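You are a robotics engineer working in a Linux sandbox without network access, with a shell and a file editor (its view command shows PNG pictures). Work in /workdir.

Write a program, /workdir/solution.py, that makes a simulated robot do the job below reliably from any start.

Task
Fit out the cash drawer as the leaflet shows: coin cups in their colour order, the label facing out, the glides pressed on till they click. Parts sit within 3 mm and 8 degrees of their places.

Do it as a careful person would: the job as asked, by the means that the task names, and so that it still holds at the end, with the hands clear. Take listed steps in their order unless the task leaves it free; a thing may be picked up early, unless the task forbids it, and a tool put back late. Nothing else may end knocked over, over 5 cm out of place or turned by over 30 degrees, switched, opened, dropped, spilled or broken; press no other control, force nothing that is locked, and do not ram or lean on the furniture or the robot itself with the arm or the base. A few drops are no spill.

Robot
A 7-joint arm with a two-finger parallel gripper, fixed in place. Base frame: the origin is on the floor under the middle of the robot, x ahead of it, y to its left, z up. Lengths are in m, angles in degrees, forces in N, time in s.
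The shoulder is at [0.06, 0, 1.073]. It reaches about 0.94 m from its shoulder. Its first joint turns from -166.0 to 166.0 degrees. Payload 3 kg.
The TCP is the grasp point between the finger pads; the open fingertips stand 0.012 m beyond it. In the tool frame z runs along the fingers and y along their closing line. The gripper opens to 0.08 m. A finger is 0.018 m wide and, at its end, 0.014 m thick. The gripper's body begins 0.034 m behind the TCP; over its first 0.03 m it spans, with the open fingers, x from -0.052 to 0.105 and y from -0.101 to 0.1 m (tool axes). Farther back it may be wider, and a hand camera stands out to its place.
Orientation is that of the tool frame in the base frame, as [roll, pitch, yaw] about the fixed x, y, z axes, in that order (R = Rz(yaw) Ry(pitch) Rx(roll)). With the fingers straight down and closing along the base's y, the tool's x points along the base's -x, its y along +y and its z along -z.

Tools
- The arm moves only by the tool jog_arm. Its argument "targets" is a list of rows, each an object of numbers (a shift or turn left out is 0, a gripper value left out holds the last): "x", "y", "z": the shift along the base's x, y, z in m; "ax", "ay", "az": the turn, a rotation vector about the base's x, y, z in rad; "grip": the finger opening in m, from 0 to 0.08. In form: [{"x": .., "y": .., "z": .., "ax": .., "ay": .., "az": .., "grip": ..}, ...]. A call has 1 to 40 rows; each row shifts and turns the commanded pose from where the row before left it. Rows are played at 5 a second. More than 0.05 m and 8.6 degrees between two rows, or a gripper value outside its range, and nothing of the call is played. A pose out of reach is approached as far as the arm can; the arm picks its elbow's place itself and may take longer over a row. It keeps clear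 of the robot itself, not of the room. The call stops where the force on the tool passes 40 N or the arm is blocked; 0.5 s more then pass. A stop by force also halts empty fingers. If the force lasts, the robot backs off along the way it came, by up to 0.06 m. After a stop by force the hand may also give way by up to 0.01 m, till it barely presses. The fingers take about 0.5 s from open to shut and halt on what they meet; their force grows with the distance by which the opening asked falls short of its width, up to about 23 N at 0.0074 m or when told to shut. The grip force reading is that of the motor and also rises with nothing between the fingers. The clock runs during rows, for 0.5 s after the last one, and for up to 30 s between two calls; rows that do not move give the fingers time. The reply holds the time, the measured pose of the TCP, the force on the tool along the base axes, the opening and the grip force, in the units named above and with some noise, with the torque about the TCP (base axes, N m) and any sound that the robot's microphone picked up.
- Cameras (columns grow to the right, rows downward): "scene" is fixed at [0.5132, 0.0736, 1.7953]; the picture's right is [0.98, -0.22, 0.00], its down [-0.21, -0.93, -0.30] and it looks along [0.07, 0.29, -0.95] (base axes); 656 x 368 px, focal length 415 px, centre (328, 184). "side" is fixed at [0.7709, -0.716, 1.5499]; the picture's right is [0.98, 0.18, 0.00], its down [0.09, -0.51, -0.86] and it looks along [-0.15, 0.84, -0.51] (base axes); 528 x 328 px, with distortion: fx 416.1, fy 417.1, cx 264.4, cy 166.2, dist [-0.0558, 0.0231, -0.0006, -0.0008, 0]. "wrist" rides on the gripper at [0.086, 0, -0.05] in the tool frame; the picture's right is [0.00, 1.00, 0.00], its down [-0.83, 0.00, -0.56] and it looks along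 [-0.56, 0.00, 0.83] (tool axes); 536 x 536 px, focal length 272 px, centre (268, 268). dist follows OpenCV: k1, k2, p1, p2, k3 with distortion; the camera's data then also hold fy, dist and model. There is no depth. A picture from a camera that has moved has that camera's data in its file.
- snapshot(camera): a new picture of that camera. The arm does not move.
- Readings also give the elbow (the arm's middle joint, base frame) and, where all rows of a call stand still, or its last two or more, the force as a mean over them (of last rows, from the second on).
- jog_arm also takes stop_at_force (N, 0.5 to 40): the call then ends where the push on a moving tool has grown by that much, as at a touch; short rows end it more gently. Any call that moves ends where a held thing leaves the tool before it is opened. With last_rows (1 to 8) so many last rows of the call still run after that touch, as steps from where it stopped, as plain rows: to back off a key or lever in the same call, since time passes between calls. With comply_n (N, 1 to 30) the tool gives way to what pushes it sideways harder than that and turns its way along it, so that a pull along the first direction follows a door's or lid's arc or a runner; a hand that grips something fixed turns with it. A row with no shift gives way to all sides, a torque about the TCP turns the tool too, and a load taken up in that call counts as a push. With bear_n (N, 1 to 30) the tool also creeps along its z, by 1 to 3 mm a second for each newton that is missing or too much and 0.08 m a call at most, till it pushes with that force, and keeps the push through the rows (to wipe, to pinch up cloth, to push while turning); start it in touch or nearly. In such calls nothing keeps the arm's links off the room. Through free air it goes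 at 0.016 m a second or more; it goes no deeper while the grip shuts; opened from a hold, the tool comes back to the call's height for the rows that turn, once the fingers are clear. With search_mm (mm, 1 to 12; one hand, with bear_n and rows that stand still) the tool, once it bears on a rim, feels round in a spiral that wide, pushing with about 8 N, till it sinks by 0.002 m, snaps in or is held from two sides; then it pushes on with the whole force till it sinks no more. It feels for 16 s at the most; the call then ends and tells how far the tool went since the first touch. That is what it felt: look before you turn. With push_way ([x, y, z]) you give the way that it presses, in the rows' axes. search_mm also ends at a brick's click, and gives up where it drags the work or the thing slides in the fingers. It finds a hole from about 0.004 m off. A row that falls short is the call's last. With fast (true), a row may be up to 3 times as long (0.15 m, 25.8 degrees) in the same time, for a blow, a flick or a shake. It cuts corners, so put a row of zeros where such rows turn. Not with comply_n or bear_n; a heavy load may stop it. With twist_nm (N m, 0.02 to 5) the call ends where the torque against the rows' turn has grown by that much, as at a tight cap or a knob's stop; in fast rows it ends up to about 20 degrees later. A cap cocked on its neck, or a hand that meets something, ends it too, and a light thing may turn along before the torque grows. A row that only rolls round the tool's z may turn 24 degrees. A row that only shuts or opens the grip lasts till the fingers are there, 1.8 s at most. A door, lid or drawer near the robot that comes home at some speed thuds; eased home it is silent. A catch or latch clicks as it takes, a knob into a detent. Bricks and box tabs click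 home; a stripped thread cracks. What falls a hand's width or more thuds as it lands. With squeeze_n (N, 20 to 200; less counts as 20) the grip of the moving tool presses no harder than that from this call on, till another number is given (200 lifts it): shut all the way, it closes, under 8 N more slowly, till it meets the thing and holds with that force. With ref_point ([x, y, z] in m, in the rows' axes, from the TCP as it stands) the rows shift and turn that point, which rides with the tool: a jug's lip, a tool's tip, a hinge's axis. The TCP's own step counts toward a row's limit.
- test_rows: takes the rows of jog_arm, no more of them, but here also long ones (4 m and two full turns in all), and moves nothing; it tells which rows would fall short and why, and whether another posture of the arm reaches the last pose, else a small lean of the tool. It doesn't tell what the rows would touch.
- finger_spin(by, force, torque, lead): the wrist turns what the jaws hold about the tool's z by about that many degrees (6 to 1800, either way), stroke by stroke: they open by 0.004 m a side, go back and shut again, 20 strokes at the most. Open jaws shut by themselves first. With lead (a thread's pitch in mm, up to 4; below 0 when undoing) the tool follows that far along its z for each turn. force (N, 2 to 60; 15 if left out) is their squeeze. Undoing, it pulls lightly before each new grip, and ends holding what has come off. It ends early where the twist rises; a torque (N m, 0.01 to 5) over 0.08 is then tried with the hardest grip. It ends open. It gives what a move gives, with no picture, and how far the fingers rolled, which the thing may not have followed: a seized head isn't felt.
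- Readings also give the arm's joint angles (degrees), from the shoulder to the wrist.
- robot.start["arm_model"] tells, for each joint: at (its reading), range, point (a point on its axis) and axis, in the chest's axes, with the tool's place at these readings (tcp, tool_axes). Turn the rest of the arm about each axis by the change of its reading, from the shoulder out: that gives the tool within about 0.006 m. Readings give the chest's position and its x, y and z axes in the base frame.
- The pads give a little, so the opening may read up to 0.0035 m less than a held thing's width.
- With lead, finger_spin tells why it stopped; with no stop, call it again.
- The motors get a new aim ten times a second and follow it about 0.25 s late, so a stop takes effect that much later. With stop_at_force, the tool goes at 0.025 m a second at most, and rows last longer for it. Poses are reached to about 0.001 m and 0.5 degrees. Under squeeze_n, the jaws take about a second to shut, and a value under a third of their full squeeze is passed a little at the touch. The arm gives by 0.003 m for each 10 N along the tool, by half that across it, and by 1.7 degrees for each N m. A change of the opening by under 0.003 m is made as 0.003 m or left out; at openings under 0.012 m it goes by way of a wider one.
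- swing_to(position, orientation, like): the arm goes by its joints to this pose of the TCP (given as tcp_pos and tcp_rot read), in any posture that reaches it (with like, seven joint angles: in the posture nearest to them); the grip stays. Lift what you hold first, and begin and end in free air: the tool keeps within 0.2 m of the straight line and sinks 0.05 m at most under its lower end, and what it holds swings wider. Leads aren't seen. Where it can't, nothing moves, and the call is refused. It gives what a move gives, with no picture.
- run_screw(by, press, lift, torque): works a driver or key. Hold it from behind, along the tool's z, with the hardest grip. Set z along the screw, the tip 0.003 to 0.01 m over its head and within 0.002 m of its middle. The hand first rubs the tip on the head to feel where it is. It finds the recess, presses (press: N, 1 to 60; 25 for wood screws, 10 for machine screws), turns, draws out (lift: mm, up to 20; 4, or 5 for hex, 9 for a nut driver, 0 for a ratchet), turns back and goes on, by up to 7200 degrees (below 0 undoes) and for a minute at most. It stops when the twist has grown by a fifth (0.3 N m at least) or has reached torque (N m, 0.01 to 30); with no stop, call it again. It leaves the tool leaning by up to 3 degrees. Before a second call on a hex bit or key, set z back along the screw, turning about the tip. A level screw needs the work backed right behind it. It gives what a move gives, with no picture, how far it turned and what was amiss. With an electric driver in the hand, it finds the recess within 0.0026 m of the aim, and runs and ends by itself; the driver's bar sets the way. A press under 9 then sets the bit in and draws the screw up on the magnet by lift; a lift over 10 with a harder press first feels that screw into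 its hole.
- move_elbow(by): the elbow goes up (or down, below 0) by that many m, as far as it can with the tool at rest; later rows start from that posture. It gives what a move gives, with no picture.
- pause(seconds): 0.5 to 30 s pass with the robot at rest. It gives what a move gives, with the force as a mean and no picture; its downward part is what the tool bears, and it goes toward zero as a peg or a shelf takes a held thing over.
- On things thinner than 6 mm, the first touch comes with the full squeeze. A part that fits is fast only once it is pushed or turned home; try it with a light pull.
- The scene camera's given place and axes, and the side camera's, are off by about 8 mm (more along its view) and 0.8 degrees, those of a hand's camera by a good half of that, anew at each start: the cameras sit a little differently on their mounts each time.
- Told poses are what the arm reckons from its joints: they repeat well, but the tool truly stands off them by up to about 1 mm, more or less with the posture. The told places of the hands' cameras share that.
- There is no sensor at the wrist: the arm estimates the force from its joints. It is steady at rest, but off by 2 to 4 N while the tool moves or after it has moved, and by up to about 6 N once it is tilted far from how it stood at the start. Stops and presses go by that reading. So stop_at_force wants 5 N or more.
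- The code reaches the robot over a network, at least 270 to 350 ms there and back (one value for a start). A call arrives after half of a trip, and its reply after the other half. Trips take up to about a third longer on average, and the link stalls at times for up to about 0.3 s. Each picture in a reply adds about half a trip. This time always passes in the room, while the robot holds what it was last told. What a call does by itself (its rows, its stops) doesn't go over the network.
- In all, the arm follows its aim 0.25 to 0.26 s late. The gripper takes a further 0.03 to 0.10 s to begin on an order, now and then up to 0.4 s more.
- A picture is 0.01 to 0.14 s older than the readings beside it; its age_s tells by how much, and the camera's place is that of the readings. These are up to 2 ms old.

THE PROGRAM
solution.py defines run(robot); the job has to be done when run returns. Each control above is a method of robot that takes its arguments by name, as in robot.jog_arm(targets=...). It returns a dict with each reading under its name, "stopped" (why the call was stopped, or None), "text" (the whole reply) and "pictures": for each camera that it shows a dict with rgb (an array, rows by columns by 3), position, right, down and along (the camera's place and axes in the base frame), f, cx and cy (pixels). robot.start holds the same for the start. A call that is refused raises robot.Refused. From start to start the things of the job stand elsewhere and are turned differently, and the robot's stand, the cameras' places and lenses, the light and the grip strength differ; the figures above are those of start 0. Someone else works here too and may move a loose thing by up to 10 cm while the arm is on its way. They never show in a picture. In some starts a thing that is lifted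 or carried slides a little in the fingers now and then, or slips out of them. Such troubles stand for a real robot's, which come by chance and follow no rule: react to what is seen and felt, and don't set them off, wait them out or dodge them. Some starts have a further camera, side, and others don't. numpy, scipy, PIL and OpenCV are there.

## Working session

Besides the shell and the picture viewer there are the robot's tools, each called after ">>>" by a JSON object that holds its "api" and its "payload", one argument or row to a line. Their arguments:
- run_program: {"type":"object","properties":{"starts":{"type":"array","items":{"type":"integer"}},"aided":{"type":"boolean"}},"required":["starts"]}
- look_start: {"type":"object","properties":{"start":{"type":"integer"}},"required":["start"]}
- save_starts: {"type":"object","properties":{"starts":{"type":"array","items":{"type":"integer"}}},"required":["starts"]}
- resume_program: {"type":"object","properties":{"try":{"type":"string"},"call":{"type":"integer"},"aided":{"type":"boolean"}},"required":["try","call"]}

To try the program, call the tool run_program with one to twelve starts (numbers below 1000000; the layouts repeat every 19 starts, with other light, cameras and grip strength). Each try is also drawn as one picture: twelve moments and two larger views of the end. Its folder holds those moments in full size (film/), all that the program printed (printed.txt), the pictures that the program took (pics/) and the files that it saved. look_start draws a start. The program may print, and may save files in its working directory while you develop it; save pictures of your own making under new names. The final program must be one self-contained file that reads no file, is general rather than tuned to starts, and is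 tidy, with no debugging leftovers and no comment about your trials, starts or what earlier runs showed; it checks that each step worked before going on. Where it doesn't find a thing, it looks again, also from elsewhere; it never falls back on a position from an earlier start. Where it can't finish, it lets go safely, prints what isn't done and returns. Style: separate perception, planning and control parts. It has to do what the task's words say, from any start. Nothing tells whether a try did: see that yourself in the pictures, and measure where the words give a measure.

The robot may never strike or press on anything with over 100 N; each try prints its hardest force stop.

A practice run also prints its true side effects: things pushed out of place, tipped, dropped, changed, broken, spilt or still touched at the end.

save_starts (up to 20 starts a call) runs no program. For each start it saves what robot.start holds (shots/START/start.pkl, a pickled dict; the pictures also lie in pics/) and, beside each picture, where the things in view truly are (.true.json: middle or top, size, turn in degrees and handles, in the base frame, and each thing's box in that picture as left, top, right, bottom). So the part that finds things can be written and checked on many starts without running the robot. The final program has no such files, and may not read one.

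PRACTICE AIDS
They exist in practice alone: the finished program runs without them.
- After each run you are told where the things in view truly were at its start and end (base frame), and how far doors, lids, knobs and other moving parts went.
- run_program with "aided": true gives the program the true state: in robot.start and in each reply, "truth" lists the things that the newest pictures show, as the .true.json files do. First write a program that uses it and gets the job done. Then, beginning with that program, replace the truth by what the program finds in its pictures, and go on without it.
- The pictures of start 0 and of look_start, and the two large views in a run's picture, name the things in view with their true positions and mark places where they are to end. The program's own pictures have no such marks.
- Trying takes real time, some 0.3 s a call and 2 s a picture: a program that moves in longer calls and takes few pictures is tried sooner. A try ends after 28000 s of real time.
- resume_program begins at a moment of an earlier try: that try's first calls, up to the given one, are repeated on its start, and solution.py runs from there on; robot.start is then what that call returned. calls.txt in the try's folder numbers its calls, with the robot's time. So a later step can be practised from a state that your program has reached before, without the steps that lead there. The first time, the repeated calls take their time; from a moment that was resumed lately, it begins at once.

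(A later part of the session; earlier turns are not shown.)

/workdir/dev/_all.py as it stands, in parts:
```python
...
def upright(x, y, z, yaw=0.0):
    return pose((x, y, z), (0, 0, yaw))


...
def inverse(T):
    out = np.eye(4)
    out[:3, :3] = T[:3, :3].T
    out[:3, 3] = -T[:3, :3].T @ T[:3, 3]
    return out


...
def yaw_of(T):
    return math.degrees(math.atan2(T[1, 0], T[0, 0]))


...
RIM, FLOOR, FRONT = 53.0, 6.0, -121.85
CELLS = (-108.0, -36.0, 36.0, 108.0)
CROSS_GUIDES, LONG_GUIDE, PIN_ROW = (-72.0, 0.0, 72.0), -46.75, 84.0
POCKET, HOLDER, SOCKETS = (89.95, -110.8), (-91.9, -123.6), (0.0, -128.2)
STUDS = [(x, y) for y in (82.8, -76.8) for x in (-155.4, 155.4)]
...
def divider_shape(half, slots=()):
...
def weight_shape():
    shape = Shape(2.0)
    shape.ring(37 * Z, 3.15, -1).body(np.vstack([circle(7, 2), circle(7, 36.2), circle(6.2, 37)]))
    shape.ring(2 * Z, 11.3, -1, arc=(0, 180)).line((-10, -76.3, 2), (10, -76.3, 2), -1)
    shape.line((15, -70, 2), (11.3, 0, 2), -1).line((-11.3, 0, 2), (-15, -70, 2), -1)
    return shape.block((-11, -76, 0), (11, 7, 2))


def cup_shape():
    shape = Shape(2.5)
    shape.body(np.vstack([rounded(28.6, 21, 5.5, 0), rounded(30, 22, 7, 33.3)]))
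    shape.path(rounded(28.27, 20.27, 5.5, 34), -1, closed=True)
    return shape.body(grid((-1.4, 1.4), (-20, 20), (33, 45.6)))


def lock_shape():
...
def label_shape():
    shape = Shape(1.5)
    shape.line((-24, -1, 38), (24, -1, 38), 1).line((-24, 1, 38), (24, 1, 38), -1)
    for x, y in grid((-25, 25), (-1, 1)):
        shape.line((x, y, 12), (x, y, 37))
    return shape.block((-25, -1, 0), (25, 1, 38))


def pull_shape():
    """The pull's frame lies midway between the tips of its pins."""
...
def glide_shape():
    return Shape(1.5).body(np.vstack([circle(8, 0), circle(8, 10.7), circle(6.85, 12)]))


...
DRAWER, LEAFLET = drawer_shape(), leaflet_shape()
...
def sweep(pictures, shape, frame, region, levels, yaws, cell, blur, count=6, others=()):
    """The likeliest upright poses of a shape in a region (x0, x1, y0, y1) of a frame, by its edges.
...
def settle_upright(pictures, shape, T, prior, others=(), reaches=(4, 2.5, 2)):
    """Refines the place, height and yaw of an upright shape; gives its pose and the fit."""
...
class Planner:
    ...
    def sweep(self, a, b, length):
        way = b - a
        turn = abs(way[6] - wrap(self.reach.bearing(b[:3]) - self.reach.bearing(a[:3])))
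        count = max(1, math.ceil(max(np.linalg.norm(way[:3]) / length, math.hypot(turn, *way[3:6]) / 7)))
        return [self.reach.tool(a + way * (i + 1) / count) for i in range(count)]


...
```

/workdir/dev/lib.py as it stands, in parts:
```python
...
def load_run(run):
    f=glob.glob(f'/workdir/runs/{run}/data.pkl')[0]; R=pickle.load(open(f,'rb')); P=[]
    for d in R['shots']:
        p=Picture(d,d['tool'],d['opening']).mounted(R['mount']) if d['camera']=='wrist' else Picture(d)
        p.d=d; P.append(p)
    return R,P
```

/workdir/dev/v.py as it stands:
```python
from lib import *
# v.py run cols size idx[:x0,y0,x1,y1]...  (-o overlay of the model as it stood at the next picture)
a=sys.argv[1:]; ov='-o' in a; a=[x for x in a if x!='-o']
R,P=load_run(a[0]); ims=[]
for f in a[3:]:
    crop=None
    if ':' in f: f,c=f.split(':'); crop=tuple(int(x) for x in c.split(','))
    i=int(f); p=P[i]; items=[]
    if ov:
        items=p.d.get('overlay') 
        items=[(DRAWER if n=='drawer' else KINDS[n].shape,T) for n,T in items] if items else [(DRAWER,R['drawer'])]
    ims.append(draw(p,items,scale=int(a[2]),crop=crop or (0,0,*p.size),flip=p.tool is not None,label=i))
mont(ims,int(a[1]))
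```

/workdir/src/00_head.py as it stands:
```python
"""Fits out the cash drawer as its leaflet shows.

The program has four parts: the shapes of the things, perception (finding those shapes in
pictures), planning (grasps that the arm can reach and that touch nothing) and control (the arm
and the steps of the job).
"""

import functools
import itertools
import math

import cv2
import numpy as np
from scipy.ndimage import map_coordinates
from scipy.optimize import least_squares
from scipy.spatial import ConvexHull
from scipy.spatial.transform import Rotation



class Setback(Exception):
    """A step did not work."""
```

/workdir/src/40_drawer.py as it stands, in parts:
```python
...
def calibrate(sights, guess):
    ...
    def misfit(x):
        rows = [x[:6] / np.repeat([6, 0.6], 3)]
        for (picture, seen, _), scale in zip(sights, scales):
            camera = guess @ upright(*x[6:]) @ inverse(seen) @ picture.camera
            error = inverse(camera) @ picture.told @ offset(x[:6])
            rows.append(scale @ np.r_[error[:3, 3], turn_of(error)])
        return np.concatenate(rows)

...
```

View /workdir/view/a.png

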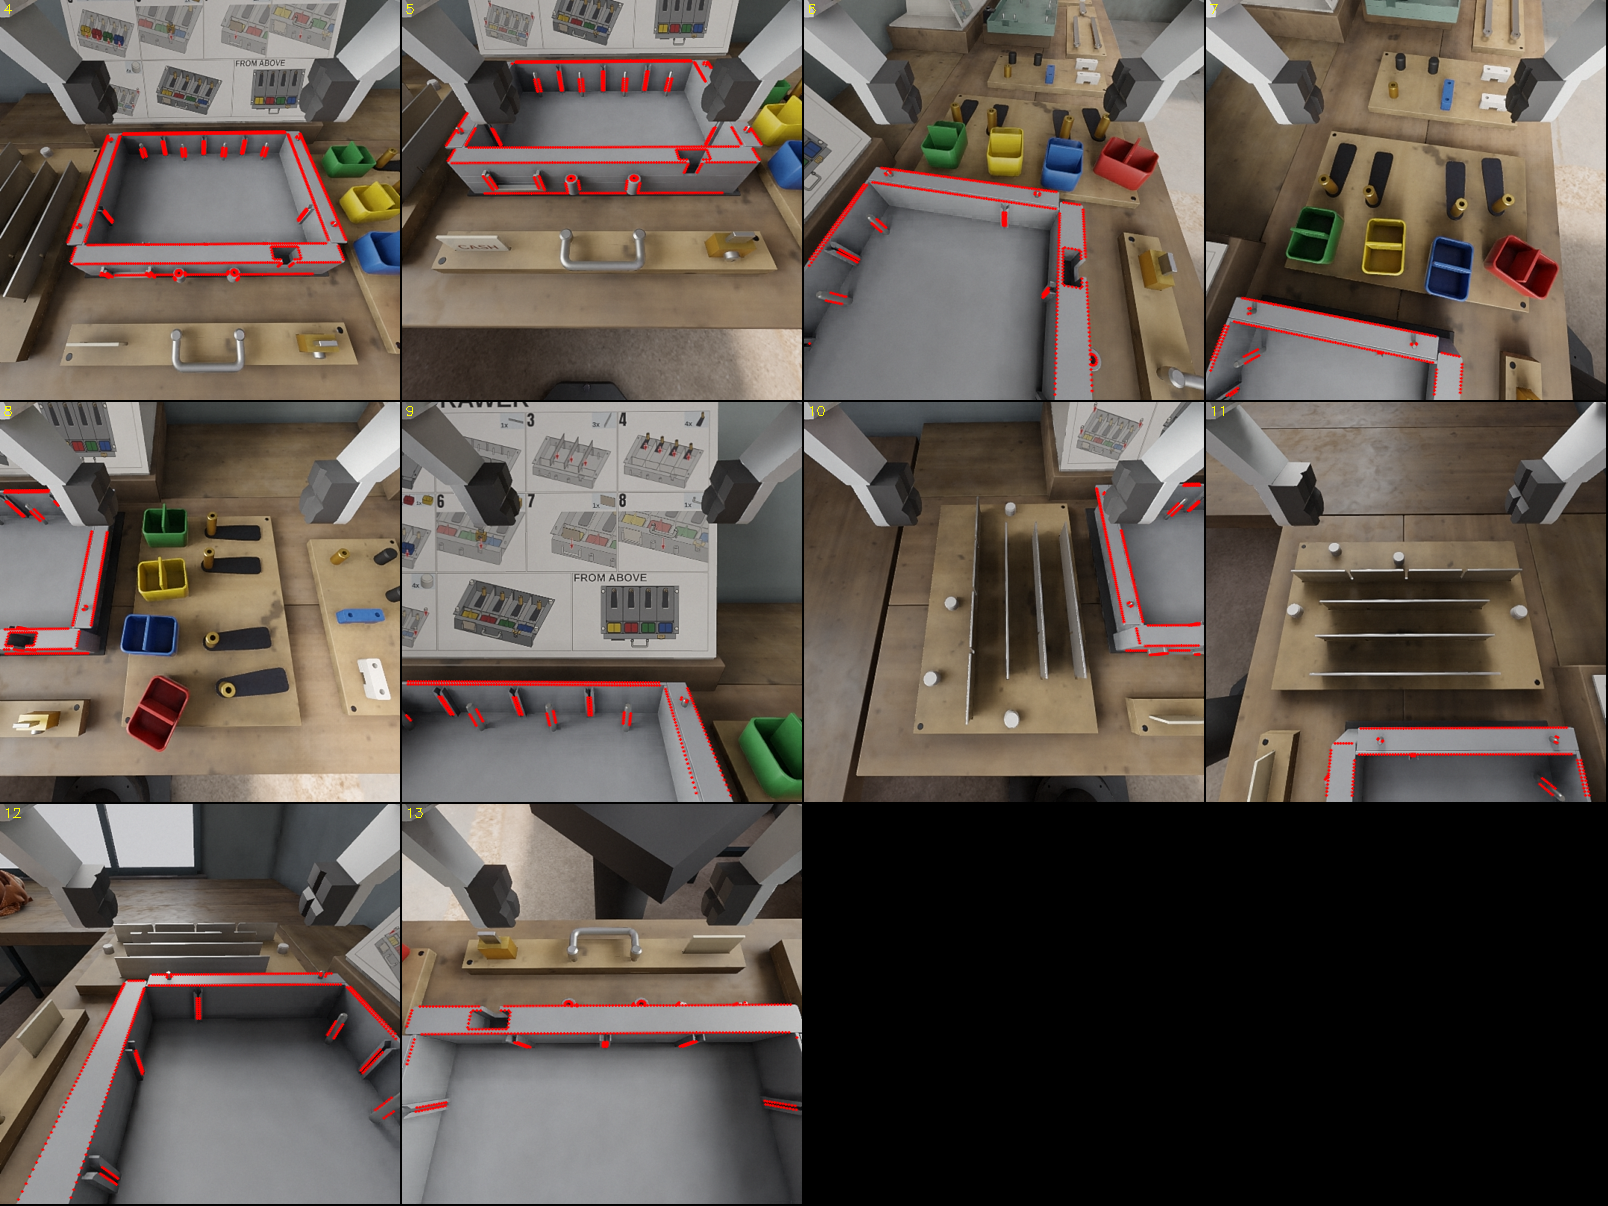

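```bash
cd /workdir && cat > src/25_kinds.py <<'E'
@dataclasses.dataclass(eq=False)
class Kind:
    """A kind of part: how it looks, where the kit keeps it, how it is held and where it goes."""

    name: str
    shape: Shape
    store: tuple       # the side of the drawer on which the kit lies: x0, x1, y0, y1
    levels: tuple      # the heights at which its foot may stand there
    period: float      # the turn after which it looks the same; 0 if it is round
    places: list       # its places in the drawer
    mouth: float       # the height of its foot at which it enters its place
    grip: tuple        # the point at which it is held
    headings: tuple    # the ways that the hand may face there
    width: float       # its width between the fingers
    tips: float        # the fingertips stay above this height on it
    slotted: bool = False
    shuffle: float = 1.0


LEFT, RIGHT, AHEAD = (-480, -170, -270, 170), (175, 440, -270, 150), (-170, 170, -250, -145)
ALL_ROUND = tuple(range(0, 360, 10))

LONG_DIVIDER = Kind("long divider", divider_shape(142, CROSS_GUIDES), LEFT, (5,), 180, [upright(0, LONG_GUIDE, FLOOR)],
                    RIM, (0, 0, 36), (0, 180), 2, 16, slotted=True)
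CROSS_DIVIDER = Kind("cross divider", divider_shape(99), LEFT, (5,), 360, [upright(x, 0, FLOOR, 90) for x in CROSS_GUIDES],
                     RIM, (-22, 0, 36), (0,), 2, 16, slotted=True)
WEIGHT = Kind("note weight", weight_shape(), RIGHT, (0, 6, 12, 18), 360, [upright(x, PIN_ROW, FLOOR) for x in CELLS],
              39.5, (0, 0, 31), ALL_ROUND, 14, 5)
CUP = Kind("coin cup", cup_shape(), RIGHT, (0, 6, 12, 18), 180, [upright(x, -73.75, FLOOR) for x in CELLS],
           RIM, (0, 0, 38), (90, 270), 3, 15)
LOCK = Kind("lock", lock_shape(), AHEAD, (5,), 360, [upright(*POCKET, 23)],
            RIM, (0, 0, 42), (0, 180), 3.6, 31, slotted=True)
LABEL = Kind("label", label_shape(), AHEAD, (5,), 360, [upright(*HOLDER, 18.6)],
             43.2, (0, 0, 35), (0, 180), 2, 20, slotted=True)
PULL = Kind("pull", pull_shape(), AHEAD, (4.5,), 360, [upright(*SOCKETS, 17.15)],
            37.2, (0, -16.5, 25), (90,), 71.8, 14.5, slotted=True)
GLIDE = Kind("glide", glide_shape(), LEFT, (0, 6, 12, 18), 0, [upright(*stud, RIM) for stud in STUDS],
             61.5, (0, 0, 12), ALL_ROUND, 16, 1.3)
KINDS = {kind.name: kind for kind in (LONG_DIVIDER, CROSS_DIVIDER, WEIGHT, CUP, LOCK, LABEL, PULL, GLIDE)}
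E
sed -i 's/^import functools/import dataclasses\nimport functools/' src/00_head.py
sed -i 's/rows = \[x\[:6\] \/ np.repeat(\[6, 0.6\], 3)\]/rows = [x[:6] \/ (6, 6, 12, 0.6, 0.6, 0.6)]/' src/40_drawer.py
cat > dev/f1.py <<'E'
from lib import *
import time
R,P=load_run(sys.argv[1]); D=R['drawer']; P=[p for p in P if p.tool is not None][-10:]
truth={}
for p in P:
    for t in p.d['truth'] or []: truth[(t['name'],tuple(t['centre']))]=t
for kind,ids in ((LONG_DIVIDER,(6,7)),(CROSS_DIVIDER,(6,7)),(GLIDE,(6,7)),(WEIGHT,(3,4)),(CUP,(3,4)),(LOCK,(0,1,9)),(LABEL,(0,1,9)),(PULL,(0,1,9))):
    t=time.time(); pics=[P[i] for i in ids]
    yaws=[0] if kind.period==0 else np.arange(0,kind.period,4)
    if 'div' in kind.name: yaws=np.arange(0,180,1)
    F=sweep(pics,kind.shape,D,kind.store,kind.levels,yaws,2.,1.3,count=len(kind.places)+3,others=[(DRAWER,D)])
    print(kind.name,'%.1fs'%(time.time()-t))
    for e,T in F:
        T2,f=settle_upright(pics,kind.shape,T,(3,3,3,4),[(DRAWER,D)]); L=inverse(D)@T2
        print('   %.2f %.2f %d'%(e,f.support,f.count),L[:3,3],'%.1f'%yaw_of(L),(inverse(T)@T2)[:3,3])
E
python dev/f1.py 009_start0
```

```text
long divider 2.6s
   0.71 0.96 652 [-332.08  -52.88    4.46] 90.0 [ 1.12  0.08 -0.54]
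   0.46 0.76 515 [-332.1   -39.55    4.34] 90.0 [ 0.45  0.1  -0.66]
   0.45 0.76 511 [-332.03  -70.28    4.55] 90.0 [-2.28  0.03 -0.45]
   0.42 0.73 503 [-332.07   18.94    4.43] 90.0 [-1.06  0.07 -0.57]
cross divider 2.1s
   0.73 0.98 472 [-291.93  -54.58    4.42] 90.0 [-0.59 -0.06 -0.58]
   0.67 0.96 452 [-251.85  -54.8     4.76] 90.0 [ 1.2  -0.15 -0.24]
   0.66 0.94 428 [-332.03  -95.59    4.59] 90.0 [-1.59 -0.   -0.41]
   0.65 0.90 410 [-332.06  -73.68    4.46] 90.0 [ 2.32  0.1  -0.54]
   0.65 0.91 442 [-291.92  -42.69    4.42] 90.0 [-2.69 -0.12 -0.58]
   0.64 0.91 428 [-332.06  -24.27    4.44] 90.0 [-0.27  0.06 -0.56]
glide 1.1s
   0.53 0.63 59 [-298.14 -188.92   18.13] 0.1 [-0.14  1.08  0.13]
   0.48 0.86 81 [-253.8  -180.23   16.97] 0.0 [ 0.2  -0.23 -1.03]
   0.39 0.79 74 [-368.35 -163.44   17.94] 0.2 [3.65 2.56 5.94]
   0.32 0.86 83 [-227.29   75.97   18.6 ] -0.5 [ 0.71 -0.03  0.6 ]
   0.19 0.64 60 [-355.84 -156.73   18.89] 0.1 [ 0.16 -0.73  0.89]
   0.18 0.49 47 [-223.58   91.59    2.18] 0.1 [-1.58 -0.41  2.18]
   0.16 0.53 50 [-286.19 -141.14   18.37] -0.2 [1.81 0.86 0.37]
note weight 5.1s
   0.90 0.92 303 [323.97 -74.08  12.52] 90.5 [-0.04  1.03  0.52]
   0.84 0.93 301 [381.92 -18.28  12.38] -87.4 [ 0.25 -1.09  0.38]
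   0.84 0.91 293 [356.09  39.88  12.14] -120.8 [ 0.56 -0.73  0.14]
   0.81 0.90 294 [ 304.61 -121.69   13.01] 76.0 [0.21 0.45 1.01]
   0.42 0.51 166 [338.29 -74.81  10.7 ] 91.5 [-0.79  0.74  4.7 ]
   0.37 0.52 166 [361.69  56.28  -6.58] -117.0 [-3.12  1.64 -6.58]
   0.36 0.48 155 [365.73 -19.89  10.84] -88.5 [ 1.84 -1.34  4.84]
coin cup 3.2s
   0.83 0.82 357 [239.32 -88.69  12.85] 170.5 [-0.42  0.63  0.85]
   0.81 0.81 371 [233.49  47.45  12.64] 1.2 [ 0.49 -0.55  0.64]
   0.78 0.76 352 [247.3  -23.34  13.23] -3.0 [0.3  0.66 1.23]
   0.73 0.82 381 [ 237.99 -166.61   12.6 ] 0.6 [0.99 1.39 0.6 ]
   0.36 0.48 221 [230.6   62.16  -3.55] 6.5 [-0.39  0.19 -3.55]
   0.30 0.47 217 [275.75 -22.9    9.84] -0.6 [ 0.75 -0.9   3.84]
   0.27 0.48 223 [270.05 -93.95  14.35] 170.9 [-1.04 -0.19 -3.65]
lock 1.1s
   0.45 0.83 415 [ 109.96 -194.82    5.58] -0.3 [-0.1  -0.82  0.58]
   0.22 0.46 237 [-101.34 -186.83    5.78] 0.1 [ 0.66 -0.83  0.78]
   0.20 0.44 222 [  27.61 -194.01    3.5 ] 86.8 [-0.02  0.39 -1.5 ]
   0.17 0.45 233 [ 107.49 -179.74    6.07] -176.2 [ 0.49 -0.29  1.07]
label 0.8s
   0.83 0.91 316 [-110.03 -194.98    5.32] -179.8 [0.1  0.98 0.32]
   0.35 0.52 182 [ -94.88 -194.78    5.32] 0.3 [ 1.12 -0.78  0.32]
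   0.22 0.57 198 [-124.3  -194.98    5.26] -179.4 [0.3  0.98 0.26]
   0.13 0.35 119 [ -92.29 -179.35    3.67] 0.3 [ 1.71 -1.35 -1.33]
pull 1.0s
   0.91 0.70 304 [   0.57 -188.54    6.66] 0.2 [ 0.57 -0.54  2.16]
   0.22 0.37 152 [-138.85 -159.24    2.38] -88.9 [-0.79 -0.83 -2.12]
   0.19 0.43 183 [  62.42 -184.81    3.09] 7.2 [ 0.31 -0.86 -1.41]
   0.18 0.43 184 [ 112.54 -199.83    5.56] -179.9 [ 1.46 -0.17  1.06]
```

```bash
cd /workdir && python dev/v.py 009_start0 2 780 9:60,130,330,330 4:100,330,400,536
```

```text
(no output)
```

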